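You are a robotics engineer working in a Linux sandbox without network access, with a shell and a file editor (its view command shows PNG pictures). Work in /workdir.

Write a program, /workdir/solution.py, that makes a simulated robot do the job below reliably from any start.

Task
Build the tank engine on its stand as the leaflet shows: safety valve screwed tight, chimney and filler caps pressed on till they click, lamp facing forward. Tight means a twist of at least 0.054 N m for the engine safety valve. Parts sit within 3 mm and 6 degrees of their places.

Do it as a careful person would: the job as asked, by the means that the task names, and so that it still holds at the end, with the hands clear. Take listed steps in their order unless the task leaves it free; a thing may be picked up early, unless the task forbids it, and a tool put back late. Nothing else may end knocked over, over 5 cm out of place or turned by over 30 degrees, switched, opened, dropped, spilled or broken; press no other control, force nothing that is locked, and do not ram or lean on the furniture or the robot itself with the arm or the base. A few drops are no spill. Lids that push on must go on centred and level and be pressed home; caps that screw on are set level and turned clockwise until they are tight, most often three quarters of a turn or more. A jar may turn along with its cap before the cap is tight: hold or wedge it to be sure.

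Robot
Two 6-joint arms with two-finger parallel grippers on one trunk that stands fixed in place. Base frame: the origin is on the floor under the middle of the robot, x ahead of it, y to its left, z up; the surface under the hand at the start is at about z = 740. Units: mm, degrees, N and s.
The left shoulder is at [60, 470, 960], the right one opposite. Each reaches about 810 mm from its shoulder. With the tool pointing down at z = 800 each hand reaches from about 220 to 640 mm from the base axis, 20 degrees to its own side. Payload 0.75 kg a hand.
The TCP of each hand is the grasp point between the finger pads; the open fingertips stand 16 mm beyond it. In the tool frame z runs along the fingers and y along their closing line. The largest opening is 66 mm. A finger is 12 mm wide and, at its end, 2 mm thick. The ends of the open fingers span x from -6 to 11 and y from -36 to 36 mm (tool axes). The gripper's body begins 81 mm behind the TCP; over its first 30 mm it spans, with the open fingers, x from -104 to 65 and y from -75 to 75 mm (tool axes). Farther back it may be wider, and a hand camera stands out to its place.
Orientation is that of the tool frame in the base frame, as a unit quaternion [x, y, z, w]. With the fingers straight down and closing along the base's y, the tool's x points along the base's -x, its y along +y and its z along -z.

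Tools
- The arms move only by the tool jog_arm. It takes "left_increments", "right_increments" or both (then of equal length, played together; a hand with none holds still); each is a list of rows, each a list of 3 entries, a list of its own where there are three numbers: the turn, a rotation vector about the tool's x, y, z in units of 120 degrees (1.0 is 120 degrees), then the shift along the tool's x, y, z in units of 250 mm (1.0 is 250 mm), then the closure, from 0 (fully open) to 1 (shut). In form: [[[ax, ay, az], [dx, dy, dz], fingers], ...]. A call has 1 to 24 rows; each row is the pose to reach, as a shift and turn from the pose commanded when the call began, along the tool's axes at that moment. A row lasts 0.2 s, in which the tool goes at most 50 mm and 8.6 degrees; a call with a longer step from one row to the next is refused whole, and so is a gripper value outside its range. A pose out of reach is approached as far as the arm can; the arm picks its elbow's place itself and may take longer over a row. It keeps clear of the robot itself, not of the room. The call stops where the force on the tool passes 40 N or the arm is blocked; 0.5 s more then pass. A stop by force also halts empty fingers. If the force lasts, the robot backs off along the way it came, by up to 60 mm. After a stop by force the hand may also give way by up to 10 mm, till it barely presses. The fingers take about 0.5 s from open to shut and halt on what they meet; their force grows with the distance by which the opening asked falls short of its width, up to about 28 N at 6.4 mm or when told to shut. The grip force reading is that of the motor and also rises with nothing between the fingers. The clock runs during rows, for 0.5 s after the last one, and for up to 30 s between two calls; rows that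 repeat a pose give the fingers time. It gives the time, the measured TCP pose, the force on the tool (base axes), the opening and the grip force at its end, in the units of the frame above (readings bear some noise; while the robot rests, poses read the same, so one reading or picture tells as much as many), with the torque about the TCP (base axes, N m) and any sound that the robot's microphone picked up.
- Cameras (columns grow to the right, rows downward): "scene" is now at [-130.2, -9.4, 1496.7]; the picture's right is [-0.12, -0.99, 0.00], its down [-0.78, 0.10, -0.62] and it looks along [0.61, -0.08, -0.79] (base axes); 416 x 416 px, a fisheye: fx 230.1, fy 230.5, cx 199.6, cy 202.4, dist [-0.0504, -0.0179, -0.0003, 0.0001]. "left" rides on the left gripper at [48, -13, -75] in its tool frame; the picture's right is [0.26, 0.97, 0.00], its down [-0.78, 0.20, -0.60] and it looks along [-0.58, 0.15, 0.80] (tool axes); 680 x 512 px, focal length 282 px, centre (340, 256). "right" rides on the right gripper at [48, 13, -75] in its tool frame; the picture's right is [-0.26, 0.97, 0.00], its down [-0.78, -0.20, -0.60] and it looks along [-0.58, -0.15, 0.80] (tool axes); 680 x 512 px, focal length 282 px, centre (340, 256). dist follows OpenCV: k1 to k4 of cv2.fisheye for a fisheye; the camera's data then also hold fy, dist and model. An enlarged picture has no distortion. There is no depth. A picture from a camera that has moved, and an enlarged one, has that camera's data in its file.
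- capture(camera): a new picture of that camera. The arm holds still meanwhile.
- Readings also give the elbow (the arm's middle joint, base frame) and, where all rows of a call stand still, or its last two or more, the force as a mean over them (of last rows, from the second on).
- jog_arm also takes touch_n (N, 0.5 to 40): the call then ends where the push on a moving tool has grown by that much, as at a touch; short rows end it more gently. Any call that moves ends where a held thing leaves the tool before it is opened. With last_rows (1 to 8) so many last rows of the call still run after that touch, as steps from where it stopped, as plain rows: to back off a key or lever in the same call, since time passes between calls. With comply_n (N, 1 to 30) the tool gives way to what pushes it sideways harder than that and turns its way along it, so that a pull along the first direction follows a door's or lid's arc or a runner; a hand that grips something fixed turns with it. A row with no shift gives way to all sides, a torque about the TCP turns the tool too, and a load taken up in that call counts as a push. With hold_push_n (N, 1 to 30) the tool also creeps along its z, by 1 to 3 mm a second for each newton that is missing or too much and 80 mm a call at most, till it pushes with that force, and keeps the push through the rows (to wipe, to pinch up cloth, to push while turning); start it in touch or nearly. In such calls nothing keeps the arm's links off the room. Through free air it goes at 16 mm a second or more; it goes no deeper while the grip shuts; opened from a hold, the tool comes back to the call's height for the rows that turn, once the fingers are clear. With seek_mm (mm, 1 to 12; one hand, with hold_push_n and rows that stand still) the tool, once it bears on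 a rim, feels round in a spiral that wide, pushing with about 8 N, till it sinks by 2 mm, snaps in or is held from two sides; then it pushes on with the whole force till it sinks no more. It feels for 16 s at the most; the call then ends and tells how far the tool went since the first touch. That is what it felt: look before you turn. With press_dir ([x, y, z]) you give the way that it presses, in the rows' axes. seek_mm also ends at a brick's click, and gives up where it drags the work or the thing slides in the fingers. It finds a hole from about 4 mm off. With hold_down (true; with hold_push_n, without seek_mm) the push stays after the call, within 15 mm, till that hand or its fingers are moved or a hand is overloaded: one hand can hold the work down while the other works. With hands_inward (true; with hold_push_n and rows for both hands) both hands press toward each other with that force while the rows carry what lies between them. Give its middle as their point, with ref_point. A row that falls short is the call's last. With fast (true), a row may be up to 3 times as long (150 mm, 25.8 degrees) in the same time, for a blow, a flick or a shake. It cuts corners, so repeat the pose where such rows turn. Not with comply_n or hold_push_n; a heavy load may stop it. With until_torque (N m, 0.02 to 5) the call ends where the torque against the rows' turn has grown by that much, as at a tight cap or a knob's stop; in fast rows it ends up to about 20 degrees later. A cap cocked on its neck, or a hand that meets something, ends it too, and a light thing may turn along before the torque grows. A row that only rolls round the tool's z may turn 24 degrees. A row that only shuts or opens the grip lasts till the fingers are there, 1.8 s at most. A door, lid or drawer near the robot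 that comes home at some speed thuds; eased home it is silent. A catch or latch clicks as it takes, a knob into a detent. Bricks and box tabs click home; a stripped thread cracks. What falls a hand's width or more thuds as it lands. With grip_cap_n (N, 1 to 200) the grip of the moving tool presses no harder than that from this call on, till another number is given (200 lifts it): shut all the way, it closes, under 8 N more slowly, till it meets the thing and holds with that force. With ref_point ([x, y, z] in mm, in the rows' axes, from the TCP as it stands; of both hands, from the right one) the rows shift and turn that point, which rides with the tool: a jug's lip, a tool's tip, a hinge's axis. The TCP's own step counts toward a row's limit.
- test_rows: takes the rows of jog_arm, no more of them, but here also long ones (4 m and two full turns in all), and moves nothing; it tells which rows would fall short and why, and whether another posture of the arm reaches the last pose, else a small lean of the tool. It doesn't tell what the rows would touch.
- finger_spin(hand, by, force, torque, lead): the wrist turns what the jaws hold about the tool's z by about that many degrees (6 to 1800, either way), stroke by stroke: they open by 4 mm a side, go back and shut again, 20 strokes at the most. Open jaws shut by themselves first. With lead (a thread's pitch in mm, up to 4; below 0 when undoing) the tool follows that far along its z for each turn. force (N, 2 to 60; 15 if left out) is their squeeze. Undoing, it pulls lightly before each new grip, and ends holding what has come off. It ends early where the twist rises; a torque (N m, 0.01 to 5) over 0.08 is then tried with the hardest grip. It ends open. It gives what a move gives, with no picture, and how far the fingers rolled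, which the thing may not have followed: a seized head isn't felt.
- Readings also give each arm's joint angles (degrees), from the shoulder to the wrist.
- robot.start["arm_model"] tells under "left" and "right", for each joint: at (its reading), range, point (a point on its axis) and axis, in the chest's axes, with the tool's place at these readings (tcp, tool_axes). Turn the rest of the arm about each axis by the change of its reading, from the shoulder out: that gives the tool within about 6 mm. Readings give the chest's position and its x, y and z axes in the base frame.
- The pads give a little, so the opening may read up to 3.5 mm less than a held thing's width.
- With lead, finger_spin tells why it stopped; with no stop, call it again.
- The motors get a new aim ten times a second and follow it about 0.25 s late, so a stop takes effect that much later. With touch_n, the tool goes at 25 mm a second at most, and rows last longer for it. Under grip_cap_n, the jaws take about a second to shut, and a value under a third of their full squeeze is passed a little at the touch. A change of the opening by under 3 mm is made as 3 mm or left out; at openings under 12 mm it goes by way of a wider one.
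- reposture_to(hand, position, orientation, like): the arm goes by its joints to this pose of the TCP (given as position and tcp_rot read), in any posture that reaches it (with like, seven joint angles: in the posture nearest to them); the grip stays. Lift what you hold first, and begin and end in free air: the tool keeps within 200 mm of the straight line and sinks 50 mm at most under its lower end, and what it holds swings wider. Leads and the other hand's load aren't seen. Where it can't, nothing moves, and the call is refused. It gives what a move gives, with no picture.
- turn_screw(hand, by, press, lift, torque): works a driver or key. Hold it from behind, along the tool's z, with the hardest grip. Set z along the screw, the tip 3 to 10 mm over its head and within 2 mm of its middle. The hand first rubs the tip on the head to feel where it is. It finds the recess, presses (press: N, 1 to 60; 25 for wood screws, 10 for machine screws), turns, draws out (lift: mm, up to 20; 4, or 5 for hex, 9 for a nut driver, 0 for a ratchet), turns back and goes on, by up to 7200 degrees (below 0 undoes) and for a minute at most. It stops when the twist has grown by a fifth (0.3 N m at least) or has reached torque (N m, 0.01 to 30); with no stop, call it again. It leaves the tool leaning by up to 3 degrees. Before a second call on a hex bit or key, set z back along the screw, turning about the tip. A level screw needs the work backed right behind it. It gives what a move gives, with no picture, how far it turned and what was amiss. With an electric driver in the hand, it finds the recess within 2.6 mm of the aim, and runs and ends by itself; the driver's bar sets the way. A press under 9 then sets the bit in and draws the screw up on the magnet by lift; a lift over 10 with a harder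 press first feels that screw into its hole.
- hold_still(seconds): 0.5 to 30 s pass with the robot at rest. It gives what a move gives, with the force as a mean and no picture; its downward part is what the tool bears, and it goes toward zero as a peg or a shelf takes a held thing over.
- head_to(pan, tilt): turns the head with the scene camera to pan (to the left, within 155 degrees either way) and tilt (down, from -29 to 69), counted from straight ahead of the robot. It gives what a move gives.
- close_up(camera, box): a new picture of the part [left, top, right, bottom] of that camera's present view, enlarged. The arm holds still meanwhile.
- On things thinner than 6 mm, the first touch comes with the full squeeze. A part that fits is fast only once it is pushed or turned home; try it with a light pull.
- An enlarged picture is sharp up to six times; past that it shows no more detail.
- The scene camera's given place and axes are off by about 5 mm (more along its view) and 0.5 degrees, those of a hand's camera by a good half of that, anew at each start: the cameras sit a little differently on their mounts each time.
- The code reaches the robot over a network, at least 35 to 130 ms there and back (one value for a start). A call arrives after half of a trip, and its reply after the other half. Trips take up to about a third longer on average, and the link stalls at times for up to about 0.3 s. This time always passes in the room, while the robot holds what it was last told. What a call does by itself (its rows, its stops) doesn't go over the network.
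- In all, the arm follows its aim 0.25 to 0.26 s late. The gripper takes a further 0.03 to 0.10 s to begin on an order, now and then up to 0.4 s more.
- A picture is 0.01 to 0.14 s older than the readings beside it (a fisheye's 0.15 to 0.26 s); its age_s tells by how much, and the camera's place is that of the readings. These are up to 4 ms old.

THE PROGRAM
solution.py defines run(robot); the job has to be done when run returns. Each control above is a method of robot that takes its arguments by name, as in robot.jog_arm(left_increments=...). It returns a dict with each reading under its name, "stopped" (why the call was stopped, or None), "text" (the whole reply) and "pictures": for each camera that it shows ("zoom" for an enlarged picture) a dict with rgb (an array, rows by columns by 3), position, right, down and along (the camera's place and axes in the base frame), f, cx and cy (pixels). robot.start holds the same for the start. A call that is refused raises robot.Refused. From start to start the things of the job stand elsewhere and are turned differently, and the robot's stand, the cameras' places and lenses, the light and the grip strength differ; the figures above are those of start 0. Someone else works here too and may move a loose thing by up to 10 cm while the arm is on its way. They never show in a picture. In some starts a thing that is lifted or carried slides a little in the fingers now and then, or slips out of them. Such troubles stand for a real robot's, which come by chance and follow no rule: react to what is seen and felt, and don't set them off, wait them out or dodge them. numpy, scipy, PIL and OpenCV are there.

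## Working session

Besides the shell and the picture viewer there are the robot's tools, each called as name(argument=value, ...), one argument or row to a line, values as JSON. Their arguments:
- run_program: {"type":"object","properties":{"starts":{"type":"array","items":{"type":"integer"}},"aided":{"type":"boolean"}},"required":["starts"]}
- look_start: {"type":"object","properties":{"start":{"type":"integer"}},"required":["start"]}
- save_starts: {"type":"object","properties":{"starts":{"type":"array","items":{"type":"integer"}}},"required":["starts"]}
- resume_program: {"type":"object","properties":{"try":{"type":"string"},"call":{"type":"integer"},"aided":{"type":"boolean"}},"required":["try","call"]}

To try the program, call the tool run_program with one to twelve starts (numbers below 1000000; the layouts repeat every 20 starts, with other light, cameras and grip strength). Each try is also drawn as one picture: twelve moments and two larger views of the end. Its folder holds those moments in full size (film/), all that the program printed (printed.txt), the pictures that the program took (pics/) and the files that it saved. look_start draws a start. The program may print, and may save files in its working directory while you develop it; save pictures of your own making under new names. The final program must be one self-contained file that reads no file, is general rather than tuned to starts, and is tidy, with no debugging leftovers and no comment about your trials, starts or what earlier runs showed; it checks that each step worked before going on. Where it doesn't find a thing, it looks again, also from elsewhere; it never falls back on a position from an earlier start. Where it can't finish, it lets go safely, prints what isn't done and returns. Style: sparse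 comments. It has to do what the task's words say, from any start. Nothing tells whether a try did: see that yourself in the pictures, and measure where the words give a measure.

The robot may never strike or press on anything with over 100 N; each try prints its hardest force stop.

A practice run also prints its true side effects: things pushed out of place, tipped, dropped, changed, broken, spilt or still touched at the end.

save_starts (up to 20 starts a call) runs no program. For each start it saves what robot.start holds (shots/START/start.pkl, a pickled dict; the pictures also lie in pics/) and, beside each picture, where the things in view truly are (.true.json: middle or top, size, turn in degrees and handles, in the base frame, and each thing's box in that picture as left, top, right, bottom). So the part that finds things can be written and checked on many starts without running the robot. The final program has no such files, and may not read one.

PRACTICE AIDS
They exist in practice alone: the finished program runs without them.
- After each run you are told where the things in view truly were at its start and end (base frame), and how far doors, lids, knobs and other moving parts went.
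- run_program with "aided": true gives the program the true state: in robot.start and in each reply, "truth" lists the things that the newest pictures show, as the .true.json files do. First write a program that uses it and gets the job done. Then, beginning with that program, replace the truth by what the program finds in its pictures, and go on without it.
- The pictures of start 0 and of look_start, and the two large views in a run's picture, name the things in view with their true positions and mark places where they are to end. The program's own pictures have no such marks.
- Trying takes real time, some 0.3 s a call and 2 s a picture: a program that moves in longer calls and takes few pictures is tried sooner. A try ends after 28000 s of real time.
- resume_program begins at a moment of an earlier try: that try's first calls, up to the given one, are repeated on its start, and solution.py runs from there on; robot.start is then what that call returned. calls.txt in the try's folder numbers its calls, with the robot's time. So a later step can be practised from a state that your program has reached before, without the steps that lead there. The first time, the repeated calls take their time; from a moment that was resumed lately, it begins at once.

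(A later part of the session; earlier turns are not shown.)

```bash
cd /workdir && cat src/h_plan.py
```

```text
from g_scene import *


# ---------------------------------------------------------------- ways to hold a part

TIP = np.array([2.8, 0, 17.0])
Grasps = namedtuple("Grasps", "tool width cost")
# Where on the pad a part is met: aside of its middle line and behind its tip, and a cost.
BITES = ((0, 5.5, 0), (0, 3, 0.6), (3, 3, 1.6), (-3, 3, 1.6))
PLAIN = ("wheelset", "chassis", "toolbox", "sand dome", "steam dome", "bunker", "gas tank", "cab")


def level_axis(degrees):
    return about("z", degrees)[:, 1]


def rolled_axis(degrees):
    return about("x", degrees)[:, 1]


def pinches(kind):
    """Where a part can be pinched: the middle, the closing line, the width there and a cost."""
    X, Y, Z = np.eye(3)
    turns, rolls = range(0, 180, 15), (0, -12, 12, -24, 24, -36, 36, -48, 48)
    return {
        "wheelset": [((0, 0, 0), X, 7, 0)],
        "chassis": [((3, s * 31, -3.5), Y, 30, 0) for s in SIDES],
        "toolbox": [((0, 0, 9), Y, 15.5, 0), ((0, 0, 9), X, 30.5, 0.3), ((0, 0, 9), Z, 17.6, 1)],
        "tank": [((x, 0, 19), Y, 21, abs(x) / 25) for x in (-42, -28, -14, 0, 14, 28, 42)]
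                + [((40, 0, 32.5), level_axis(a), 7.7, 8) for a in (45, 90, 135)] + [((0, 0, 14.5), Z, 29, 2)],
        "lamp": [((0, 0, 13), level_axis(a), 14, 0) for a in range(-45, 46, 15)] + [((0, 0, 12.5), Z, 25, 2)]
                + [((0.7, 0, 13), level_axis(a), 16, 1.5) for a in range(60, 121, 15)] + [((0, 0, 3.5), level_axis(a), 14, 2) for a in turns],
        "smokebox": [((0, 0, 36), rolled_axis(a), 48, abs(a) / 30) for a in rolls]
                    + [((2, y, z), X, 39.5, 1) for y, z in ((0, 51), (11, 36), (-11, 36))]
                    + [((0, 0, 65.5), level_axis(a), 9.6, 3) for a in turns],
        "boiler": [((x, 0, 36), rolled_axis(a), 42, abs(x) / 20 + abs(a) / 30) for x in (-35, -5, 8, 36) for a in rolls]
                  + [((3, 0, 62), level_axis(a), 13, 3) for a in turns] + [((-33, 0, 61.5), level_axis(a), 16, 5) for a in turns]
                  + [((3, 0, 41), Z, 52, 3)],
        "valve": [((0, 0, 14), Y, 16, 0), ((0, 0, 18), Y, 16, 0.3), ((0, 0, 8.5), Z, 30.6, 2)],
        "sand dome": [((0, 0, 9), Y, 20.8, 0)],
        "steam dome": [((0, 0, 11), Y, 24.9, 0)],
        "bunker": [((0, y, 25), X, 18.5, abs(y) / 25) for y in (-16, 0, 16)] + [((0, 0, 22), Y, 60, 1.5)],
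        "gas tank": [((0, 0, z), Y, 25.5, abs(z - 26) / 25) for z in (18, 26, 33)],
        "cab": [((0, y, z), X, 45, abs(y) / 25) for y, z in ((0, 74), (0, 58), (-9, 74), (9, 74), (-30, 45), (30, 45))]
               + [((x, s * 42.75, 79), Y, 2.5, 4) for x in (-9, 0, 9) for s in SIDES]
               + [((s * 21.25, 0, 77), X, 2.5, 3) for s in SIDES],
        "roof": [((0, 0, 20), X, 17.8, 0), ((0, 0, 20), Y, 17.8, 0.3)] + [((0, y, 10), X, 53, 1 + abs(y) / 25) for y in (-20, 0, 20)],
        "cap": [((0, 0, 6.5), Y, 15, 0), ((0, 0, 8.5), Y, 15, 0.6), ((0, 0, 10.3), Y, 15, 1.5), ((0, 0, 6.1), Z, 12.3, 2)],
        "chimney": [((0, 0, z), Y, 15.5, abs(z - 26) / 20) for z in (16, 24, 31)] + [((0, 0, 44), Y, 21.6, 2), ((0, 0, 24), Z, 48, 3)],
    }[kind]


@cache
def grasps(kind):
    """Poses of the tool in a part's frame at which the pads, and nothing else, meet the part."""
    part, found = Body(kind, SHAPES[kind], np.eye(4)), []
    for middle, axis, width, cost in pinches(kind):
        x = unit(np.cross(axis, UP if abs(axis[2]) < 0.9 else [1, 0, 0]))
        flips = [axis] if kind in ROUND and not axis[2] else [axis, -axis]
        leans = np.arange(-180, 180, 7.5)
        if kind == "wheelset" or kind in ROUND and axis[2]:
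            leans = leans[np.abs(leans) < (16 if kind == "wheelset" else 6)]
        for y in flips:
            z = rot(np.multiply.outer(leans, axis)) @ np.cross(x, -axis)
            R = np.stack([np.cross(y, z), np.broadcast_to(y, z.shape), z], -1)
            for aside, bite, toll in BITES[:4 if kind == "cap" else 1 if kind in PLAIN else 2]:
                T = frame(R, middle - R @ (TIP + [aside, 0, -bite]))
                T = T[hand_gaps(T, width + 2.4, [part], 3.0) > -0.6] if width < 63 else T
                T = T[pad_gaps(T, width, part) > -0.7]
                found += [(pose, width, cost + toll) for pose in T]
    return Grasps(*map(np.array, zip(*found)))


def pad_gaps(T, width, part):
    points = hand_points(T, width)[:, HAND_POINTS[:, 2] > -12]
    return gaps(points, np.zeros(points.shape[1]), [part], 3.0)


# ---------------------------------------------------------------- plans to bring a part to its place

Leg = namedtuple("Leg", "cost arm grasp width spare source target final")
PICK_SPARE, DROP_SPARE, REGRASP = 11, 4, 4
HAVENS = np.array([(340, 0), (400, 130), (400, -130), (420, 330), (420, -330), (560, 260), (560, -260)])
CELL = 4


def strain(arm, T, rise, weight=0, slack=0):
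    """How awkward tool poses are for an arm, also when raised; infinite where it can't take them."""
    cost = (angle(T[..., :3, 2], -UP) / 45) ** 2 + (angle(T[..., :3, :3] @ arm.camera.local[:3, 2], -UP) / 70) ** 2
    for q, spare in ((arm.joints(T), slack), (arm.joints(shift(0, 0, rise) @ T), slack + 5)):
        room = np.minimum(q - Q_LOW, Q_HIGH - q)
        cost = cost + np.maximum(1 - room / [5, 10, 26 + 30 * weight, 15, 12, 10], 0) ** 2 @ [1, 1, 1.5, 1, 1, 1]
        cost = np.where((room + np.multiply.outer(spare, [0.5, 0.1, 1, 0.5, 0.3, 0.5])).min(-1) > 0, cost, np.inf)
    wrist = (T[..., :3, 3] - WRIST * T[..., :3, 2] - SHOULDER[arm.hand])[..., :2]
    return np.where(norm(wrist) > 200, cost, np.inf)


def crowding(gap):
    cost = 0.5 * np.maximum(1 - gap / 12, 0) + 3 * np.maximum(1 - gap / 4, 0) ** 2 + 8 * np.maximum(0.5 - gap, 0)
    return np.where(gap > -1.2, cost, np.inf)


def cheapest(options):
    """Of some tuples of arrays that begin with a cost for each arm and grasp, the entries of least cost."""
    columns = [np.array(column) for column in zip(*options)]
    best = (columns[0].argmin(0), *np.indices(columns[0].shape[1:]))
    return [column[best] for column in columns]


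def stances(kind):
    """Poses, on a top at height 0, in which a part may be put down on its way."""
    turns, heights = rests(SHAPES[kind])
    if kind == "wheelset":
        return [shift(0, 0, 21)]
    poses = [] if kind == "valve" else [shift(0, 0, -SHAPES[kind].low[2])]
    ups = turns[np.argmin(np.abs(turns[:, 2, 2])), 2:] if kind in ROUND else np.vstack([np.eye(3)[:2], -np.eye(3)[:2]])
    for up in () if kind in ("chassis", "roof") else ups:
        k = np.argmax(turns[:, 2] @ up)
        if angle(turns[k, 2], up) < 16:
            poses.append(frame(turns[k], heights[k] * UP - turns[k] @ SHAPES[kind].middle))
    return poses


def floor_plan(scene, obstacles):
    """Cells of the board and the table, with their distance from any thing and from any edge."""
    low, size = np.array([-620, -200]), (110, 310)
    taken, edges = np.zeros(size, np.uint8), np.ones(size, np.uint8)

    def outline(corners):
        return cv2.convexHull(np.int32(np.round((corners[:, :2] - low) / CELL)))

    for body in obstacles:
        corners = apply(inv(scene.bench.T) @ body.T, body.shape.corners)
        if body.kind in ("table", "board"):
            cv2.polylines(edges, [outline(corners)], True, 0)
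        else:
            for piece in np.split(corners, body.shape.first_corner[1:]):
                cv2.fillConvexPoly(taken, outline(piece), 1)
    x, y = np.meshgrid(low[0] + CELL * np.arange(size[1]), low[1] + CELL * np.arange(size[0]))
    level = np.where((np.abs(x) < 380) & (np.abs(y - 45) < 155), 0, -9)
    return np.stack([x, y, level], -1), [CELL * cv2.distanceTransform(free, cv2.DIST_L2, 5) for free in (1 - taken, edges)]


class Planner:
    """Finds the cheapest chain of picks and put-downs, by either arm, that ends at a part's seat.

    Ghosts are the parts that will be on the engine by the time this one is due."""

    def __init__(self, scene, part, seat, rise, ghosts=(), ignored=()):
        self.scene, self.part, self.seat, self.rise = scene, part, seat, rise
        self.twins, self.weight = symmetries(part.kind, 48), WEIGHTS.get(part.kind, 0)
        self.obstacles, self.ghosts = scene.obstacles(part, *ignored), list(ghosts)
        self.holder = next((arm for arm in scene.arms if arm.load is part), None)
        self.grasps = grasps(part.kind)
        if self.holder:
            held = inv(part.local)[None], [self.holder.width], [np.inf]
            self.grasps = Grasps(*map(np.concatenate, zip(self.grasps, held)))

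    def holds(self, pose, spare, rise, obstacles, wanted=True, sweep=0):
        """For each arm and grasp: the least cost of it on the part at a pose, and the twin of that pose that gives it.

        With a sweep, so many twins to either side count too. The grasp that a hand has now is judged leniently."""
        tool, width, toll = self.grasps
        poses = pose @ self.twins
        T = poses[None] @ tool[:, None]
        steep = (T[..., 2, 2] < -0.25) & np.reshape(wanted, (-1, 1))
        cost = np.full((2,) + steep.shape, np.inf)
        for k, arm in enumerate(self.scene.arms):
            cost[k, steep] = strain(arm, T[steep], rise, self.weight, 3 * np.isinf(toll)[np.nonzero(steep)[0]])
        able = np.isfinite(cost).any(0)
        g = np.nonzero(able)[0]
        cost[:, able] += crowding(hand_gaps(T[able], np.minimum(width + spare, OPEN)[g], obstacles, 12.0) + np.isinf(toll)[g])
        cost = np.max([np.roll(cost, step, 2) for step in range(-sweep, sweep + 1)], 0)
        return cost.min(2), poses[cost.argmin(2)]

    def picks(self, obstacles, shunned=()):
        """For each arm and grasp: the least cost of picking the part up, the pose that it's taken for, and the spare opening.

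        Where no good grasp is in reach, the pads may twist a light part into one."""
        part, found = self.part, []
        tries = [(0, PICK_SPARE, 0), (0, 5, 1.5)] + [(s * a, PICK_SPARE + a / 3, 2 + a / 8) for a in (12, 24, 36) for s in SIDES]
        for twist, spare, toll in tries[:2 if part.kind == "chassis" or not self.scene.grounds(part) else None]:
            if found and min(cost.min() for cost, *_ in found) < toll + 2.5:
                break
            cost, poses = self.holds(turned(part.T, about("z", twist), part.middle), spare, 15, obstacles)
            k, g = np.nonzero(np.isfinite(cost))
            T = poses[k, g] @ self.grasps.tool[g]
            if twist:
                cost[k, g] += crowding(hand_gaps(T, np.minimum(self.grasps.width[g] + spare, OPEN), [part], 4.0))
            for arm, failed in shunned:
                cost[k, g] += 5 * (k == self.scene.arms.index(arm)) * (np.sum(T[:, :3, :3] * failed[:3, :3], (1, 2)) > 2.9)
            found.append((cost + toll + self.grasps.cost, poses, np.full(cost.shape, spare)))
        return cheapest(found)

    def drops(self, seat, obstacles):
        """For each arm and grasp: the least cost of bringing the part to its seat, and the pose that it has there.

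        The valve needs room for a stroke. A cap may be let go of higher up, or aslant, on its neck."""
        tries = [(np.eye(4), 0, 0)]
        if self.part.kind == "valve":
            tries = [(np.eye(4), 6, 0), (np.eye(4), 4, 1.5), (np.eye(4), 2, 5)]
        if self.part.kind == "cap":
            tries += [(frame(about("x", a), 2.5 * UP), 0, 1.5 + a ** 2 / 36) for a in (0, 6, -6, 12, -12)]
        found = []
        for change, sweep, toll in tries:
            cost, poses = self.holds(seat @ change, 10 if sweep else DROP_SPARE, self.rise, obstacles, sweep=sweep)
            found.append((cost + toll, poses))
        return cheapest(found)

    def in_place(self):
        """How to take hold of the part again where it stands in its socket, or None."""
        cost, poses = self.drops(self.part.T, self.obstacles)
        k, g = np.unravel_index((cost + self.grasps.cost).argmin(), cost.shape)
        leg = Leg(cost[k, g], self.scene.arms[k], self.grasps.tool[g], self.grasps.width[g], 10, poses[k, g], poses[k, g], True)
        return leg if np.isfinite(leg.cost) else None

    def blocker(self):
        """A loose part that makes this one much harder to pick up, or None."""
        loose = [other for other in self.scene.loose if other is not self.part]
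        crowded = self.picks(self.obstacles)[0].min()
        if crowded > 9:
            cost, poses, spares = self.picks([body for body in self.obstacles if body not in loose])
            k, g = np.unravel_index(cost.argmin(), cost.shape)
            if cost[k, g] < crowded - 7:
                T, opening = (poses[k, g] @ self.grasps.tool[g])[None], min(self.grasps.width[g] + spares[k, g], OPEN)
                return min(loose, key=lambda other: hand_gaps(T, opening, [other])[0])
        return None

    def stages(self):
        """Poses for putting the part down, with the cost of each arm and grasp there, heeding only the top below."""
        scene, (tool, width, _) = self.scene, self.grasps
        floor = Body("board", SHAPES["board"], np.eye(4))
        cells, (room, inland) = floor_plan(scene, self.obstacles + self.ghosts)
        places = apply(scene.bench.T, cells)
        remote = norm(places[None, ..., :2] - HAVENS[:, None, None])
        for stance in stances(self.part.kind):
            upright = self.part.kind in ROUND and stance[2, 2] > 0.99
            local = (stance @ self.twins)[None] @ tool[:, None]
            cost = np.full(local.shape[:2], np.inf)
            steep = local[..., 2, 2] < -0.5
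            cost[steep] = crowding(hand_gaps(local[steep], np.minimum(width + PICK_SPARE, OPEN)[np.nonzero(steep)[0]], [floor], 12.0))
            g, s = np.nonzero(np.isfinite(cost))
            for yaw in frame(about("z", np.arange(0, 1 if upright else 360, 20))) if len(g) else ():
                foot = np.round(apply(yaw @ stance, hull_corners(self.part.shape))[:, :2] / CELL).astype(np.int32)
                middle = np.abs(foot).max()
                kernel = cv2.fillConvexPoly(np.zeros((2 * middle + 1,) * 2, np.uint8), cv2.convexHull(foot + middle), 1)
                clear, level = (cv2.erode(x, kernel, borderValue=0) for x in (room, inland))
                worth = np.where((clear > 10) & (level > 6), np.minimum(clear, 55) + np.minimum(level, 20), -np.inf) - 0.25 * remote
                for k in {np.argmax(w) for w in worth if np.isfinite(w.max())}:
                    pose = scene.bench.T @ shift(cells.reshape(-1, 3)[k]) @ yaw
                    costs = np.full((2, len(tool)), np.inf, np.float32)
                    for row, arm in zip(costs, scene.arms):
                        np.minimum.at(row, g, strain(arm, pose @ local[g, s], 15, self.weight) + cost[g, s])
                    yield pose @ stance, costs + np.float32(max(1 - clear.ravel()[k] / 40, 0))

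    def first_leg(self, shunned=(), early=False):
        """What to do next with the part, or None; early, it only goes to where it can be fetched from later."""
        scene, grasp, later = self.scene, self.grasps, self.obstacles + self.ghosts
        if self.holder:
            first = np.full((2, len(grasp.tool)), np.inf)
            first[scene.arms.index(self.holder), -1] = 0
            sources, spares = np.broadcast_to(self.part.T, first.shape + (4, 4)), np.full(first.shape, PICK_SPARE)
        else:
            first, sources, spares = self.picks(self.obstacles, shunned)

        def leg(entry, targets, rest, final):
            k, g = np.unravel_index((first + entry).argmin(), first.shape)
            return Leg(first[k, g] + entry[k, g] + rest, scene.arms[k], grasp.tool[g], grasp.width[g], spares[k, g],
                       sources[k, g], targets[k, g], final)

        last, targets = self.drops(self.seat, later)
        best = leg(last, targets, np.inf if early else 0, True)
        stages = list(self.stages()) if best.cost > (25 if self.holder else 10) and np.isfinite(first).any() else []
        costs, checked = np.float32([cost for _, cost in stages]), {}
        for _ in range(25 if stages else 0):
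            onward = last
            for _ in range(3):
                rest = (costs + np.float32(grasp.cost + onward)).min((1, 2)) + REGRASP
                onward = np.minimum(last, (costs + rest[:, None, None]).min(0))
            total = (np.float32(first) + costs).min((1, 2)) + rest
            i = total.argmin()
            if not total[i] < best.cost:
                break
            if i in checked:
                best = leg(costs[i], checked[i], rest[i], False)
                break
            costs[i], checked[i] = self.holds(stages[i][0], PICK_SPARE, 15, later, np.isfinite(costs[i]).any(0))
        return best if np.isfinite(best.cost) else None
```

```bash
cd /workdir && cat src/i_build.py
```

```text
from h_plan import *


# ---------------------------------------------------------------- building

# A seat: the kind of part, what it goes on and where, and the drops that lead there, each (forward, from, to) of that place.
Seat = namedtuple("Seat", "kind on place drops")
PINS = [(0, 11, 0.4)]
SEATS = {
    "front wheelset": Seat("wheelset", "stand", (45, 0, 35), [(0, 10, 0.3)]),
    "rear wheelset": Seat("wheelset", "stand", (-45, 0, 35), [(0, 10, 0.3)]),
    "chassis": Seat("chassis", "stand", (2, 0, 61), [(0, 34, 0.5)]),
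    "toolbox": Seat("toolbox", "chassis", (83, 36, 0), PINS),
    "right tank": Seat("tank", "chassis", (0.5, -34.5, 0), PINS),
    "left tank": Seat("tank", "chassis", (0.5, 34.5, 0), PINS),
    "lamp": Seat("lamp", "chassis", (111, 0, 0), PINS),
    "smokebox": Seat("smokebox", "chassis", (79, 0, 0), PINS),
    "boiler": Seat("boiler", "chassis", (3, 0, 0), [(-2.5, 50, 39), *PINS]),
    "safety valve": Seat("valve", "boiler", (-33, 0, 65.5), [(0, 10.5, 3.5)]),
    "sand dome": Seat("sand dome", "boiler", (37, 0, 58), [(0, 13, 0.7)]),
    "steam dome": Seat("steam dome", "boiler", (3, 0, 58), [(0, 13, 0.7)]),
    "bunker": Seat("bunker", "chassis", (-110.5, 0, 0), PINS),
    "gas tank": Seat("gas tank", "chassis", (-77.5, 0, 0), PINS),
    "cab": Seat("cab", "chassis", (-77.5, 0, 0), [(-1.8, 62, 51), (0.4, 41.5, 31), *PINS]),
    "roof": Seat("roof", "cab", (0, 0, 77.8), [(0, 10, 0.4)]),
    "right filler cap": Seat("cap", "right tank", (40, 0, 29), [(0, 11, 3)]),
    "left filler cap": Seat("cap", "left tank", (40, 0, 29), [(0, 11, 3)]),
    "chimney": Seat("chimney", "smokebox", (0, 0, 61), [(0, 14, 4)]),
}
FASTENED = ("valve", "cap", "chimney")
HOVER, PITCH, VALVE_GRIP = 42, 1.5, 14
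TROUBLES = (Setback, ValueError, IndexError, ZeroDivisionError)


class Builder:
    def __init__(self, robot):
        self.scene, self.fitted = Scene(robot), {}
        self.shunned, self.misses, self.presses = [], 0, 0
        self.taken_at = self.held_width = None

    def seat_pose(self, name):
        seat = SEATS[name]
        if name == "chassis" and {"front wheelset", "rear wheelset"} <= set(self.fitted):
            front, rear = (self.fitted[end + " wheelset"].local[:3, 3] for end in ("front", "rear"))
            return self.scene.bench.T @ frame(swing([1, 0, 0], (front - rear) * [1, 1, 0]),
                                              (front + rear) / 2 * [1, 1, 0] + seat.place)
        below = self.fitted[seat.on].T if seat.on in self.fitted else self.seat_pose(seat.on)
        return below @ shift(seat.place)

    def planner(self, part, name=None, ignored=()):
        """A planner for a part's way to a seat, by default the next one of its kind."""
        free = [other for other in SEATS if other not in self.fitted]
        name = name or next(other for other in free if SEATS[other].kind == part.kind)
        ghosts = [Body(SEATS[n].kind, SHAPES[SEATS[n].kind], self.seat_pose(n)) for n in free[:free.index(name)]]
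        drops = SEATS[name].drops
        return Planner(self.scene, part, self.seat_pose(name) @ shift(0, 0, drops[-1][2]), drops[0][1] + 5, ghosts, ignored)

    def socket_of(self, part):
        """The seat in which a part stands that is screwed or pressed on, and so must not be lifted; or None."""
        for name, seat in SEATS.items():
            if seat.kind == part.kind and seat.kind in FASTENED and seat.on in self.fitted and name not in self.fitted:
                T = inv(self.seat_pose(name)) @ part.T
                if norm(T[:2, 3]) < 3 and abs(T[2, 3]) < seat.drops[-1][2] + 3.3 and T[2, 2] > 0.95:
                    return name
        return None

    # ---- taking hold and letting go

    def way_out(self, arm, T):
        """The freest straight way for the empty hand from a pose."""
        sideways = unit(UP - T[:3, 1] * T[2, 1])
        ways = np.vstack([sideways, unit(between(sideways, -T[:3, 2], 4))])
        poses = arm.within_reach(frame(p=ways[:, None] * np.linspace(3, HOVER, 8)[:, None]) @ T)
        room = hand_gaps(poses.reshape(-1, 4, 4), arm.opening, self.scene.obstacles(), 8.0).reshape(len(ways), -1)
        return ways[np.argmax(room.min(1) + room.mean(1) + 0.3 * np.arange(len(ways)) / len(ways))]

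    def take(self, part, leg, force=200):
        """Takes hold of a part as a leg has it; False if the part turns out to lie otherwise."""
        scene, arm = self.scene, leg.arm
        arm.opening, assumed = min(leg.width + leg.spare, OPEN), part.T
        grasp = leg.source @ leg.grasp
        way = self.way_out(arm, grasp)
        self.shunned.append((arm, grasp))
        scene.travel(arm, shift(HOVER * way) @ grasp)
        if not scene.confirm(arm, scene.look(arm), part):
            raise Setback(f"the {part.kind} isn't where it was")
        if doubtful(part) or not alike(part.kind, part.T, assumed, 4, 5):
            self.shunned.pop()
            return False
        grasp = part.T @ inv(assumed) @ grasp
        arm.settle(shift(5.5 * way) @ grasp, -way, PAD[None], 0.9)
        arm.creep(grasp, PAD, -way)
        slack = inv(arm.tool.T) @ grasp
        arm.grip(0, grip_cap_n=force)
        if abs(arm.width + 0.8 - leg.width) > min(4, 0.6 * leg.width):
            arm.grip(leg.width + leg.spare)
            arm.move(shift(HOVER * way) @ grasp, pace=15)
            raise Setback(f"the fingers missed the {part.kind}")
        self.shunned.pop()
        part.carrier, arm.load, self.taken_at, self.held_width = arm.tool, part, arm.tool.T, arm.width
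        part.local = shift(slack[0, 3], 0, slack[2, 3]) @ inv(leg.grasp)
        return True

    def check_load(self, arm):
        """Whether the held part still sits in the fingers as it did."""
        if arm.width < 0.4 * self.held_width:
            raise Setback(f"the {arm.load.kind} slipped out of the fingers")
        return self.scene.look_at_load(arm)

    def unload(self, arm):
        part, T = arm.load, arm.load.T
        part.carrier, part.local, arm.load = None, T, None

    def release(self, arm):
        """Opens as far as there is room and draws the hand away."""
        openings = np.minimum(self.held_width + np.arange(DROP_SPARE, 18, 2), OPEN)
        room = hand_gaps(np.array([arm.tool.T] * len(openings)), openings, self.scene.obstacles())
        self.unload(arm)
        arm.grip(openings[np.argmax(np.minimum(room + 1, (openings - self.held_width) / 2))])
        arm.move(shift(HOVER * self.way_out(arm, arm.tool.T)) @ arm.tool.T, pace=9)

    def put_down(self, arm, target, insist=False):
        part = arm.load
        self.scene.travel(arm, shift(0, 0, 22) @ target @ inv(part.local))
        if insist or self.check_load(arm):
            goal = nearest_twin(part.kind, target, part.T) @ inv(part.local)
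            arm.move(shift(0, 0, 5) @ goal, pace=8)
            arm.creep(goal, PAD, -UP)
            self.release(arm)
            self.misses = 0

    def put_back(self, arm):
        """Puts the held part down where it was taken from, however it sits in the fingers."""
        there = arm.load.at(self.taken_at @ arm.load.local)
        sunk = min(gap_below(there, [self.scene.bench, self.scene.table]), 0)
        self.put_down(arm, shift(0, 0, -sunk) @ there.T, insist=True)

    # ---- putting a part on the engine

    def insert(self, arm, name, target):
        """Lowers the held part into its seat, makes it fast and lets go; False if it is still in the hand."""
        part, drops = arm.load, SEATS[name].drops
        rest = inv(self.seat_pose(name) @ shift(0, 0, drops[-1][2])) @ target
        aside = RANDOM.normal(0, 0.7, 2) * (self.misses > 0)

        def tool_at(forward, up):
            return self.seat_pose(name) @ shift(forward + aside[0], aside[1], up) @ rest @ inv(part.local)

        self.scene.travel(arm, tool_at(drops[0][0], drops[0][1] + RUN))
        if not self.check_load(arm):
            return False
        span = 0 if part.kind in (*ROUND, "lamp") else np.minimum(0.6 * part.shape.high, 45) * [1, 1, 0]
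        feet = apply(part.local, np.array([[1], [-1]]) * span + UP * part.shape.low[2] * (part.kind != "wheelset"))
        arm.clicked = False
        for forward, high, low in drops:
            arm.settle(tool_at(forward, high), -UP, feet, 1 if forward else 0.5)
            if arm.creep(tool_at(forward, low), feet.mean(0), -UP) > (2 if part.kind in FASTENED else 3):
                arm.move(tool_at(forward, drops[0][1] + RUN), pace=8)
                self.misses += 1
                raise Setback(f"the {name} didn't go down")
        self.make_fast(arm, name, 1200)
        return True

    def make_fast(self, arm, name, degrees):
        """Screws or presses the held part on, where it is one that needs it, and lets go."""
        part = arm.load
        try:
            if part.kind == "valve":
                self.screw(arm, name, degrees)
            elif part.kind == "chimney" or part.kind == "cap" and self.may_press(arm, name):
                self.press(arm, name, part.local[:3, 3])
        finally:
            self.release(arm)

    def may_press(self, arm, name):
        """Whether a cap is held firmly and level, with room for the hand to follow it home."""
        cap, home = arm.load, nearest_twin("cap", self.seat_pose(name), arm.load.T)
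        firm = norm(cap.middle - apply(arm.tool.T, PAD)) < 3.2 and angle(cap.T[:3, 2], UP) < 4
        return firm and hand_gaps((home @ inv(cap.local))[None], arm.width + DROP_SPARE, self.scene.obstacles())[0] > 1.2

    def press(self, arm, name, point):
        """Presses a part home, a little toward the engine's middle line so as not to tip the engine."""
        aside = apply(inv(self.scene.bench.T), self.seat_pose(name)[:3, 3])[1]
        arm.press(unit(-UP - aside / 250 * self.scene.bench.T[:3, 1]), point)
        self.presses += 3 if arm.clicked else 1

    def poke(self, cap, name, count=2500):
        """Presses a cap home with the shut fingertips; returns the arm, or None if the cap turns out to lie otherwise."""
        scene, top = self.scene, shift(0, 0, cap.shape.high[2])
        R = rot(RANDOM.normal(0, 14, (count, 3)) * [1, 1, 0]) @ about("z", RANDOM.uniform(0, 360, count)) @ DOWN
        tips = TIP - np.clip(R[:, 2, :2] * 10, -1, 1) @ [[4, 0, 0], [0, 1, 0]]
        T = frame(R, (self.seat_pose(name) @ top)[:3, 3] - np.einsum("nij,nj->ni", R, tips))
        cost = np.array([strain(arm, T, 12) for arm in scene.arms]) + 5 * np.abs(R[:, 2, 0])
        able = np.isfinite(cost).any(0)
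        cost[:, able] += crowding(hand_gaps(T[able], 0, scene.obstacles(cap)) - 1)
        k, i = np.unravel_index(cost.argmin(), cost.shape)
        if not np.isfinite(cost[k, i]):
            raise Setback(f"no hand gets at the {name}")
        arm, assumed = scene.arms[k], self.seat_pose(name)
        arm.opening = 0
        scene.travel(arm, shift(0, 0, HOVER) @ T[i])
        if not scene.confirm(arm, scene.look(arm), cap) or self.socket_of(cap) != name:
            return None
        home = self.seat_pose(name) @ inv(assumed) @ T[i]
        arm.settle(shift(0, 0, 9) @ home, -UP, tips[i][None], 0.7)
        arm.clicked = False
        arm.creep(shift(0, 0, 2) @ home, tips[i], -UP)
        self.press(arm, name, tips[i])
        arm.move(shift(0, 0, HOVER) @ home, pace=9)
        return arm

    def screw(self, arm, name, degrees):
        """Turns the held valve clockwise, stroke by stroke, with a grip that slips once the valve is tight."""
        part, foot = arm.load, arm.load.T[:3, 3]
        height = np.clip(apply(inv(self.seat_pose(name)), foot)[2], 0, 5)
        poses = turned(turned(arm.tool.T, swing(part.T[:3, 2], UP), foot), about("z", np.arange(70, -61, -5)), foot)
        free = np.isfinite(strain(arm, poses, 0, slack=3)) & (hand_gaps(shift(0, 0, -height) @ poses, 26, self.scene.obstacles()) > 3)
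        first, last = 14 - np.argmin(np.r_[free[13::-1], False]), 14 + np.argmin(np.r_[free[15:], False])
        if last - first < 5:
            raise Setback("there is no room to turn the valve")
        begin, done, bias = 14, 0, np.zeros(3)
        arm.grip(0, grip_cap_n=VALVE_GRIP)
        for _ in range(45):
            end = min(last, begin + (degrees - done) // 5)
            arm.move(*shift(bias - 1.5 * UP) @ poses[begin:end + 1], pace=12)
            sunk = min(PITCH * (end - begin) / 72, height)
            done, height, poses, begin = done + 5 * (end - begin), height - sunk, shift(0, 0, -sunk) @ poses, first + 2
            if done >= degrees:
                break
            arm.grip(26)
            for back in (end, begin, begin):
                arm.move(*shift(bias) @ poses[first:back + 1][::-1], *shift(bias) @ poses[first + 1:begin + 1], pace=25)
                miss = arm.short_of(poses[begin], PAD)
                bias += 0.7 * miss
                if norm(miss * [1, 1, 0.5]) < 1.3:
                    break
            arm.grip(0)
            if abs(arm.width - self.held_width) > 3:
                raise Setback("the fingers missed the valve")

    def fasten(self, part, name):
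        """Works on a part that stands in its socket; True if it is fast and seated then."""
        if part.kind == "cap":
            arm = self.poke(part, name)
            return arm is not None and self.presses > 1 and self.seated(arm, part, name)
        leg = self.planner(part, name).in_place()
        if leg is None:
            raise Setback(f"no hand gets at the {name}")
        before, height = part.T, (inv(self.seat_pose(name)) @ part.T)[2, 3]
        if not self.take(part, leg, VALVE_GRIP if part.kind == "valve" else 200):
            return False
        leg.arm.clicked = False
        self.make_fast(leg.arm, name, 90 if height < 1 else 450 + 240 * int(height))
        part.T = nearest_twin(part.kind, part.T, before)
        if part.kind == "chimney":
            return self.presses > 1 and self.seated(leg.arm, part, name)
        # These strokes turn a loose valve's hexagon by half a face.
        return self.seated(leg.arm, part, name) and abs((heading(part.T) - heading(before) + 30) % 60 - 30) < 12

    def seated(self, arm, part, name):
        """Looks, from more than one side if need be, whether a part has come to rest in its seat."""
        scene, views, others = self.scene, [], self.scene.things(part)
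        part.sights, part.rivals = [], []
        for attempt in range(3):
            if attempt or part.kind in ("lamp", "valve"):
                arm = scene.peer(part, toward=-UP - scene.bench.T[:3, 0] if part.kind == "lamp" else None)
            view = scene.look(arm)
            seat = nearest_twin(part.kind, self.seat_pose(name), part.T)
            body = part.at(seat)
            views.append(arm.close_up(view, body))
            part.sights.append(body.middle - view.eye)
            fit(views, [body], {body: leeway(2, 3)}, others, (4, 2, 1), guesses=200)
            for span, step in {"lamp": [(180, 20), (12, 2)], "valve": [(30, 4)]}.get(part.kind, ()):
                spin(views, body, others, span, step)
            if evidence(views, body, others).match > 0.52:
                part.T = body.T
                home = alike(part.kind, body.T, seat, 1.5 if part.kind in FASTENED else 2.2, 3.8)
                if attempt or home and angle(part.sights[-1], -UP) > 15:
                    return home
            elif attempt:
                break
        scene.confirm(arm, view, part)
        return False

    def adopt(self, part, name):
        """Counts a seated part to the engine."""
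        seen = nearest_twin(part.kind, part.T, self.seat_pose(name))
        part.carrier, self.fitted[name] = self.fitted[SEATS[name].on], part
        part.T = seen if SEATS[name].on == "stand" else self.seat_pose(name)
        self.scene.loose.remove(part)
        self.scene.built.append(part)

    # ---- the order of things

    def shut_in(self, part, name):
        """Whether the engine will be in the way of a part by the time it is due."""
        if apply(inv(self.scene.bench.T), part.middle)[1] > -30:
            return False
        planner = self.planner(part, name, self.scene.loose)
        later = planner.picks(planner.obstacles + planner.ghosts)[0].min()
        return later > 7 and later > planner.picks(planner.obstacles)[0].min() + 2.5

    def deliver(self, arm, name, early):
        """Takes the held part a step on; True if it is fast and seated then."""
        part = arm.load
        due = part.kind == SEATS[name].kind
        leg = self.planner(part, name if due else None).first_leg(early=early or not due or self.misses > 1)
        if leg is None:
            self.shunned.append((arm, self.taken_at))
            self.put_back(arm)
        elif not leg.final:
            self.put_down(arm, leg.target)
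        elif self.insert(arm, name, leg.target) and (part.kind not in ("cap", "chimney") or self.presses > 1):
            return self.seated(arm, part, name) and part.kind != "valve"
        return False

    def fetch(self, parts, name, early):
        """Picks up the handiest of some parts, or first a neighbour that is in its way."""
        planners = [self.planner(part, name) for part in parts]
        plans = [(leg, planner.part) for planner in planners if (leg := planner.first_leg(self.shunned, early))]
        if not plans or min(leg.cost for leg, _ in plans) > 12:
            blockers = [planner.blocker() for planner in planners]
            others = [other for other in blockers if other and other not in parts] if all(blockers) else []
            plans = [(leg, other) for other in others if (leg := self.planner(other).first_leg(self.shunned, True))] or plans
        if not plans:
            for part in parts:
                part.rivals, part.sights = [(0, inv(part.T) @ T) for T in look_alikes(part)], part.sights[-1:]
            raise Setback(f"there is no way to bring the {name} to its place")
        leg, part = min(plans, key=lambda plan: plan[0].cost)
        if self.take(part, leg):
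            self.presses = 0
            leg.arm.move(shift(0, 0, 18) @ leg.arm.tool.T, pace=8)
            self.check_load(leg.arm)

    def advance(self, name, early):
        """Does the next thing for a seat; True once nothing is left to do."""
        scene, kind = self.scene, SEATS[name].kind
        holder = next((arm for arm in scene.arms if arm.load), None)
        if holder:
            part = holder.load
            done = self.deliver(holder, name, early)
        else:
            scene.survey([] if early else [kind])
            parts = [part for part in scene.loose if part.kind == kind and self.socket_of(part) in (None, name)]
            part = next((part for part in parts if self.socket_of(part)), None)
            parts = [part for part in parts if not early or self.shut_in(part, name)]
            if not parts and not early:
                raise Setback(f"the {name} isn't in sight")
            if part is None:
                if parts:
                    self.fetch(parts, name, early)
                return not parts
            done = self.fasten(part, name)
        if done:
            self.adopt(part, name)
        return done

    def recover(self):
        for arm in self.scene.arms:
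            with suppress(Setback):
                self.scene.steady(arm)
            if arm.load and arm.width < 0.4 * self.held_width:
                part = arm.load
                self.unload(arm)
                self.scene.forget(part)

    def bring(self, name, early=False):
        """Brings a part to its seat; early, it only fetches parts of that kind out from behind the stand."""
        self.shunned, self.misses, self.presses, setbacks = [], 0, 0, 0
        for _ in range(10 if early else 30):
            try:
                if self.advance(name, early):
                    return
            except TROUBLES as trouble:
                print(f"{name}: {trouble}")
                self.recover()
                setbacks += 1
                if setbacks > (2 if early else 6):
                    break
        self.empty_hands()

    def empty_hands(self):
        for arm in self.scene.arms:
            for let_go in (self.put_back, self.put_back, self.release):
                if arm.load:
                    with suppress(*TROUBLES):
                        let_go(arm)
                    self.recover()

    def build(self):
        scene = self.scene
        scene.find_parts(scene.find_fixtures(), 2)
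        self.fitted["stand"] = scene.bench
        for arm in scene.arms:
            scene.calibrate(arm)
        scene.survey(KIT)
        for name in list(SEATS)[:2:-1]:
            self.bring(name, early=True)
        for name in SEATS:
            if SEATS[name].on in self.fitted:
                self.bring(name)


def run(robot):
    builder = Builder(robot)
    try:
        builder.build()
    except TROUBLES as trouble:
        print(trouble)
    builder.empty_hands()
    for arm in builder.scene.arms:
        with suppress(*TROUBLES):
            builder.scene.park(arm)
    undone = [name for name in SEATS if name not in builder.fitted]
    print("Not done: " + ", ".join(undone) if undone else "The engine is built.")
```

```bash
cd /workdir && cat src/c_models.py
```

```text
from b_shape import *


# ---------------------------------------------------------------- the kit: x forward, y left, z up from a part's foot

WOOD, BOARD, SLATE, PAPER, YELLOW, GREEN, BLACK, RED, BLUE, BRASS, COPPER, STEEL, WHITE, CREAM, SPOKES, COAL, DIM = range(17)
SIDES = (1, -1)
FOOTPLATE_PINS = [(111.0, 0), (88.0, 0), (70.0, 0), (47.0, 0), (-42.0, 0), (91.0, 36.0), (75.0, 36.0), (-77.5, 0)] + [
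    (x, s * y) for s in SIDES for x, y in ((33.0, 34.5), (-32.0, 34.5), (-77.5, 35.0), (-110.5, 18.0))]


def holes(radius, *places):
    return [(lathe([(radius, -0.1), (radius, 0)], (x, y, 0), sides=16), DIM) for x, y in places]


def bench():
    pieces = [(box(-380.0, 380.0, -110.0, 200.0, -9.0, 0), BOARD), (box(-140.0, 140.0, -42.0, 42.0, 0, 8.0), SLATE),
              (lathe([(10.0, 0), (10.0, 8.8)], (90.0, -80.0, 0)), WOOD)]
    for s in SIDES:
        pieces += [(box(-112.0, 112.0, s * 23.0, s * 28.7, 8.0, 16.0), STEEL),
                   (box(s * 112.0, s * 124.0, -15.0, 15.0, 8.0, 33.8) + [2, 0, 0], WOOD)]
        for x, way in ((45.0, 1), (45.0, -1), (-45.0, 1), (-45.0, -1)):
            wedge = [(x + way * 6.8, 16.0), (x + way * 21.0, 16.0), (x + way * 21.0, 24.0), (x + way * 17.8, 24.0)]
            pieces.append((prism(wedge, s * 22.8, s * 28.9), YELLOW))
    for x in (230.0, 315.0):
        for y in (119.0, 171.0):
            pieces.append((box(x - 21.0, x + 21.0, y - 3.0, y + 3.0, 0, 3.0), WOOD))
            for s in SIDES:
                wedge = [(x + s * 6.8, 3.0), (x + s * 21.0, 3.0), (x + s * 21.0, 11.1), (x + s * 17.8, 11.1)]
                pieces.append((prism(wedge, y - 3.0, y + 3.0), WOOD))
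    return pieces


def table():
    return [(box(-625, 625, -560, 240, -39, -9), WOOD)]


def leaflet():
    return [(prism([(0, 0), (150, 274), (210, 0)], -210.5, 210.5), PAPER)]


def wheelset():
    pieces = [(lathe([(3.5, -20.0), (3.5, 20.0)], axis="y", sides=12), STEEL)]
    for s in SIDES:
        pieces += [(lathe([(21.0, s * 20.0), (21.0, s * 21.3)], axis="y", sides=36), STEEL),
                   (lathe([(19.0, s * 21.3), (19.0, s * 28.4)], axis="y", sides=36), STEEL),
                   (lathe([(15.9, s * 28.4), (15.9, s * 28.4 + s / 5)], axis="y"), SPOKES)]
    return pieces


def chassis():
    pieces = [(box(36.0, 120.0, -46.0, 46.0, -2.8, 0), BLACK), (box(-120.0, -26.0, -46.0, 46.0, -2.8, 0), BLACK)]
    for s in SIDES:
        y = s * 16.0, s * 19.0
        pieces += [(box(-26.0, 36.0, s * 16.0, s * 46.0, -2.8, 0), BLACK),
                   (box(s * 116.0, s * 120.0, -45.0, 45.0, -27.0, -2.8), RED),
                   (lathe([(3.9, s * 120.0), (3.9, s * 127.0)], (0, 0, -15.0), "x", 12), BLACK),
                   (lathe([(9.0, s * 127.0), (9.0, s * 128.5)], (0, 0, -15.0), "x", 20), STEEL),
                   (box(-51, 47, *y, -22.5, -2.8), BLACK), (box(-43, 39, *y, -35, -22.5), BLACK),
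                   (lathe([(8.5, 72.2), (8.5, 99.7)], (0, s * 32.0, -17.0), "x", 16), GREEN)]
        pieces += [(prism([(slot, -2.8), (e * 116.0, -2.8), (e * 116.0, -24), (e * 71, -35.0), (slot, -35.0)], *y), BLACK)
                   for e, slot in ((1, 47), (-1, -51))]
    return pieces + [(lathe([(2.5, 0), (2.5, 5.3), (1.4, 7.1)], (x, y, 0), sides=12), STEEL) for x, y in FOOTPLATE_PINS]


def toolbox():
    return [(box(-15.0, 15.0, -7.5, 7.5, 0, 15.6), RED), (box(-15.5, 15.5, -8.0, 8.0, 15.6, 17.6), BLACK)] + holes(3.2, (8, 0), (-8, 0))


def tank():
    badge = lathe([(1, -10.7), (1, 10.7)], axis="y", sides=20) * [9.7, 1, 6.0] + [0, 0, 14.8]
    return [(box(-52.5, 52.5, -10.5, 10.5, 0, 29.0), GREEN), (badge, RED),
            (lathe([(3.85, 29.0), (3.85, 34.4), (3.1, 36.0)], (40.0, 0, 0), sides=16), BRASS)] + holes(3.2, (32.5, 0), (-32.5, 0))


def lamp():
    return [(lathe([(7.0, 0), (7.0, 19.0)], sides=20), WHITE), (lathe([(7.0, 19.0), (4.0, 22.0)], sides=20), WHITE),
            (lathe([(4.0, 22.0), (4.0, 25.0)], sides=16), WHITE),
            (lathe([(5.0, 4.8), (5.0, 8.0)], (0, 0, 13.0), "x", 20), BRASS),
            (lathe([(3.7, 8.0), (2.2, 8.8), (0, 9.2)], (0, 0, 13.0), "x", 12), BRASS)] + holes(3.2, (0, 0))


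def smokebox():
    return [(box(-17.5, 17.5, -18.0, 18.0, 0, 8.0), BLACK), (box(-17.5, 17.5, -16.0, 16.0, 8.0, 20), BLACK),
            (lathe([(24.0, -18.0), (24.0, 18.0)], (0, 0, 36.0), "x", 36), BLACK),
            (lathe([(19.7, 18.0), (19.7, 19.8), (8, 22.2)], (0, 0, 36.0), "x"), BLACK),
            (box(21, 23.2, -1.0, 1.0, 36.0, 45.0), STEEL),
            (lathe([(12.0, 55), (12.0, 61.0)], sides=24), BLACK),
            (lathe([(4.8, 61.0), (4.8, 69.2), (3.8, 71.0)], sides=16), COPPER)]


def boiler():
    pieces = [(lathe([(21.0, -57.0), (21.0, 57.0)], (0, 0, 36.0), "x", 36), GREEN),
              (box(36.0, 52.0, -15.0, 15.0, 0, 22), BLACK), (box(-56.9, -33.0, -15.0, 15.0, 0, 22), BLACK),
              (lathe([(11.0, 52), (11.0, 58.0)], (37.0, 0, 0), sides=24), GREEN),
              (lathe([(4.0, 58.0), (4.0, 65.2), (2.9, 67.0)], (37.0, 0, 0), sides=16), COPPER),
              (lathe([(13.0, 51), (13.0, 58.0)], (3.0, 0, 0), sides=24), GREEN),
              (lathe([(6.5, 58.0), (6.5, 65.2), (5.4, 67.0)], (3.0, 0, 0), sides=16), COPPER),
              (lathe([(8.0, 55), (8.0, 65.5)], (-33.0, 0, 0), sides=20), COPPER)]
    return pieces + [(lathe([(21.3, x - 1.6), (21.3, x + 1.6)], (0, 0, 36.0), "x", 36), BRASS)
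                     for x in (-54.5, -16.5, 19.5, 54.5)]


def valve():
    return [(lathe([(2.9, -6.8), (3.5, -6.0), (3.5, 0)], sides=16), BRASS),
            (lathe([(8.66, 0), (8.66, 5.0)], sides=6), BRASS),
            (lathe([(6.5, 5.0), (8.0, 7.0), (8.0, 21.0), (6.7, 22.2)], sides=24), BRASS),
            (lathe([(5.5, 22.2), (5.5, 23.8)], sides=16), STEEL)]


def sand_dome():
    return [(lathe([(10.95, 0), (10.95, 0.8), (10.4, 3.0)]), GREEN),
            (lathe([(10.4, 3.0), (10.4, 13.0), (9.65, 15.6), (7.4, 18.1), (4.0, 19.7)]), GREEN),
            (lathe([(4.0, 19.7), (4.0, 21.7), (0, 22.6)], sides=16), BRASS)] + holes(4.7, (0, 0))


def steam_dome():
    return [(lathe([(13.4, 0), (13.4, 0.5), (12.45, 3.0)]), BRASS),
            (lathe([(12.45, 3.0), (12.45, 17.0), (11.85, 21.0), (9.2, 24.2), (4.7, 26.3), (0, 27.0)]), BRASS)] + holes(7.2, (0, 0))


def bunker():
    return [(box(-9.25, 9.25, -30.0, 30.0, 0, 36.0), GREEN), (box(-8, 8, -29, 29, 36.0, 39.5), COAL)] + holes(3.2, (0, 18), (0, -18))


def gas_tank():
    return [(lathe([(12.0, 0), (12.75, 0.8), (12.75, 38.0), (8.5, 43.0)]), BLUE),
            (lathe([(2.8, 43.0), (2.8, 48.9)], sides=12), BLUE)] + holes(3.2, (0, 0))


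def cab():
    pieces = []
    for s in SIDES:
        y = s * 41.5, s * 44.0
        pieces += [(box(s * 20.0, s * 22.5, -44.0, 44.0, 0, 84.0), GREEN), (box(-20.0, 20.0, *y, 0, 41.8), GREEN),
                   (box(-20.0, 20.0, *y, 76.0, 84.0), GREEN), (box(-20.0, 20.0, s * 28.0, s * 41.5, 0, 5.2), BLACK),
                   (box(-14.5, 14.5, s * 41.5, s * 45.0, 41.8, 42.8), BRASS),
                   (box(s * 19.9, s * 20.0, -41.5, 41.5, 0, 80), DIM), (box(-20.0, 20.0, s * 41.4, s * 41.5, 0, 41.8), DIM)]
        for e in SIDES:
            pieces += [(box(e * 14.5, e * 20.0, *y, 41.8, 76.0), GREEN),
                       (lathe([(10.1, s * 19.6), (10.1, s * 22.9)], (0, e * 27.0, 66.0), "x", 20), BRASS)]
    return pieces


def roof():
    arch = [(y, 6.2 + 1.3 + 7.2 * (1 - (y / 48.0) ** 2)) for y in np.linspace(-48.0, 48.0, 11)]
    return [(prism(arch + [(-48.0, 6.2), (48.0, 6.2)], -26.5, 26.5, "x"), CREAM),
            (box(-8.9, 8.9, -8.9, 8.9, 14, 24.8), BLACK), (box(-18, 18, -40, 40, 0, 6.2), BLACK)]


def cap():
    return [(lathe([(7.5, 0), (7.5, 10.4), (6.5, 12.2)], sides=24), BRASS),
            (lathe([(6.5, 12.2), (6.5, 12.2 + 1 / 8)], sides=24), BRASS)] + holes(4.6, (0, 0))


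def chimney():
    return [(lathe([(12.0, 0), (12.0, 0.7), (7.75, 6.6)]), BLACK), (lathe([(7.75, 6.6), (7.75, 37.8)], sides=24), BLACK),
            (lathe([(7.75, 37.8), (10.8, 42.6), (10.8, 45.5)]), COPPER), (lathe([(8.95, 45.5), (8.95, 48.0)]), COPPER)]


def finger():
    """The finger on the tool's +y side, shut."""
    blade = np.vstack([box(-2.2, 7.8, 0.05, 1.45, 17.0, 17.0), box(-23.8, 20.1, 6.0, 29.5, -45.5, -45.5)])
    base = [(-23.8, -45.5), (20.1, -45.5), (19.0, -57.5), (19.0, -80), (-6.1, -80), (-25.1, -53.5)]
    return [(blade, BLACK), (lathe([(8.8, 6.7), (8.8, 25.3)], (18.5, 0, -49.8), "y", 24), BLACK),
            (prism(base, 6.3, 25.3), BLACK)]


def palm():
    return [(box(-27, 37, -77.5, 77.5, -108, -77), BLACK), (box(35, 72, -30, 30, -100, -63.5), BLACK),
            (prism([(-25, -108), (-25, -135), (-68, -147), (-108, -128), (-98, -102)], -28, 28), BLACK),
            (box(-34, 34, -34, 34, -235, -108), BLACK)]


def shroud():
    """More than all that a hand may hide."""
    return [(np.vstack([box(-20, 25, -50, 50, 30, 30), box(-45, 85, -95, 95, -150, -60)]), BLACK),
            (box(-130, 50, -50, 50, -250, -80), BLACK)]


def limb():
    return [(lathe([(50, -45), (50, LINK + 45)], sides=8), BLACK)]


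MODELS = {"wheelset": wheelset, "chassis": chassis, "toolbox": toolbox, "tank": tank, "lamp": lamp,
          "smokebox": smokebox, "boiler": boiler, "valve": valve, "sand dome": sand_dome, "steam dome": steam_dome,
          "bunker": bunker, "gas tank": gas_tank, "cab": cab, "roof": roof, "cap": cap, "chimney": chimney,
          "bench": bench, "table": table, "leaflet": leaflet, "finger": finger, "palm": palm,
          "shroud": shroud, "limb": limb}
SHAPES = {kind: Shape(model(), 0 if kind == "finger" else 0.15) for kind, model in MODELS.items()}
SHAPES["board"], SHAPES["fixtures"] = Shape(bench()[:1]), Shape(bench()[1:])
SHAPES["other finger"] = Shape([(corners * [1, -1, 1], paint) for corners, paint in finger()])

# Large and telling parts come first: what they explain can't be taken for a small one.
KIT = {"chassis": 1, "cab": 1, "boiler": 1, "tank": 2, "roof": 1, "smokebox": 1, "bunker": 1, "gas tank": 1, "wheelset": 2,
       "chimney": 1, "steam dome": 1, "toolbox": 1, "sand dome": 1, "valve": 1, "lamp": 1, "cap": 2}
WEIGHTS = {"chassis": 0.68, "boiler": 0.4, "smokebox": 0.3, "wheelset": 0.14, "cab": 0.15, "tank": 0.1, "bunker": 0.1, "gas tank": 0.08}
ROUND = ("gas tank", "chimney", "steam dome", "sand dome", "valve", "cap")
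TWO_WAY = ("toolbox", "bunker", "cab", "roof")
```

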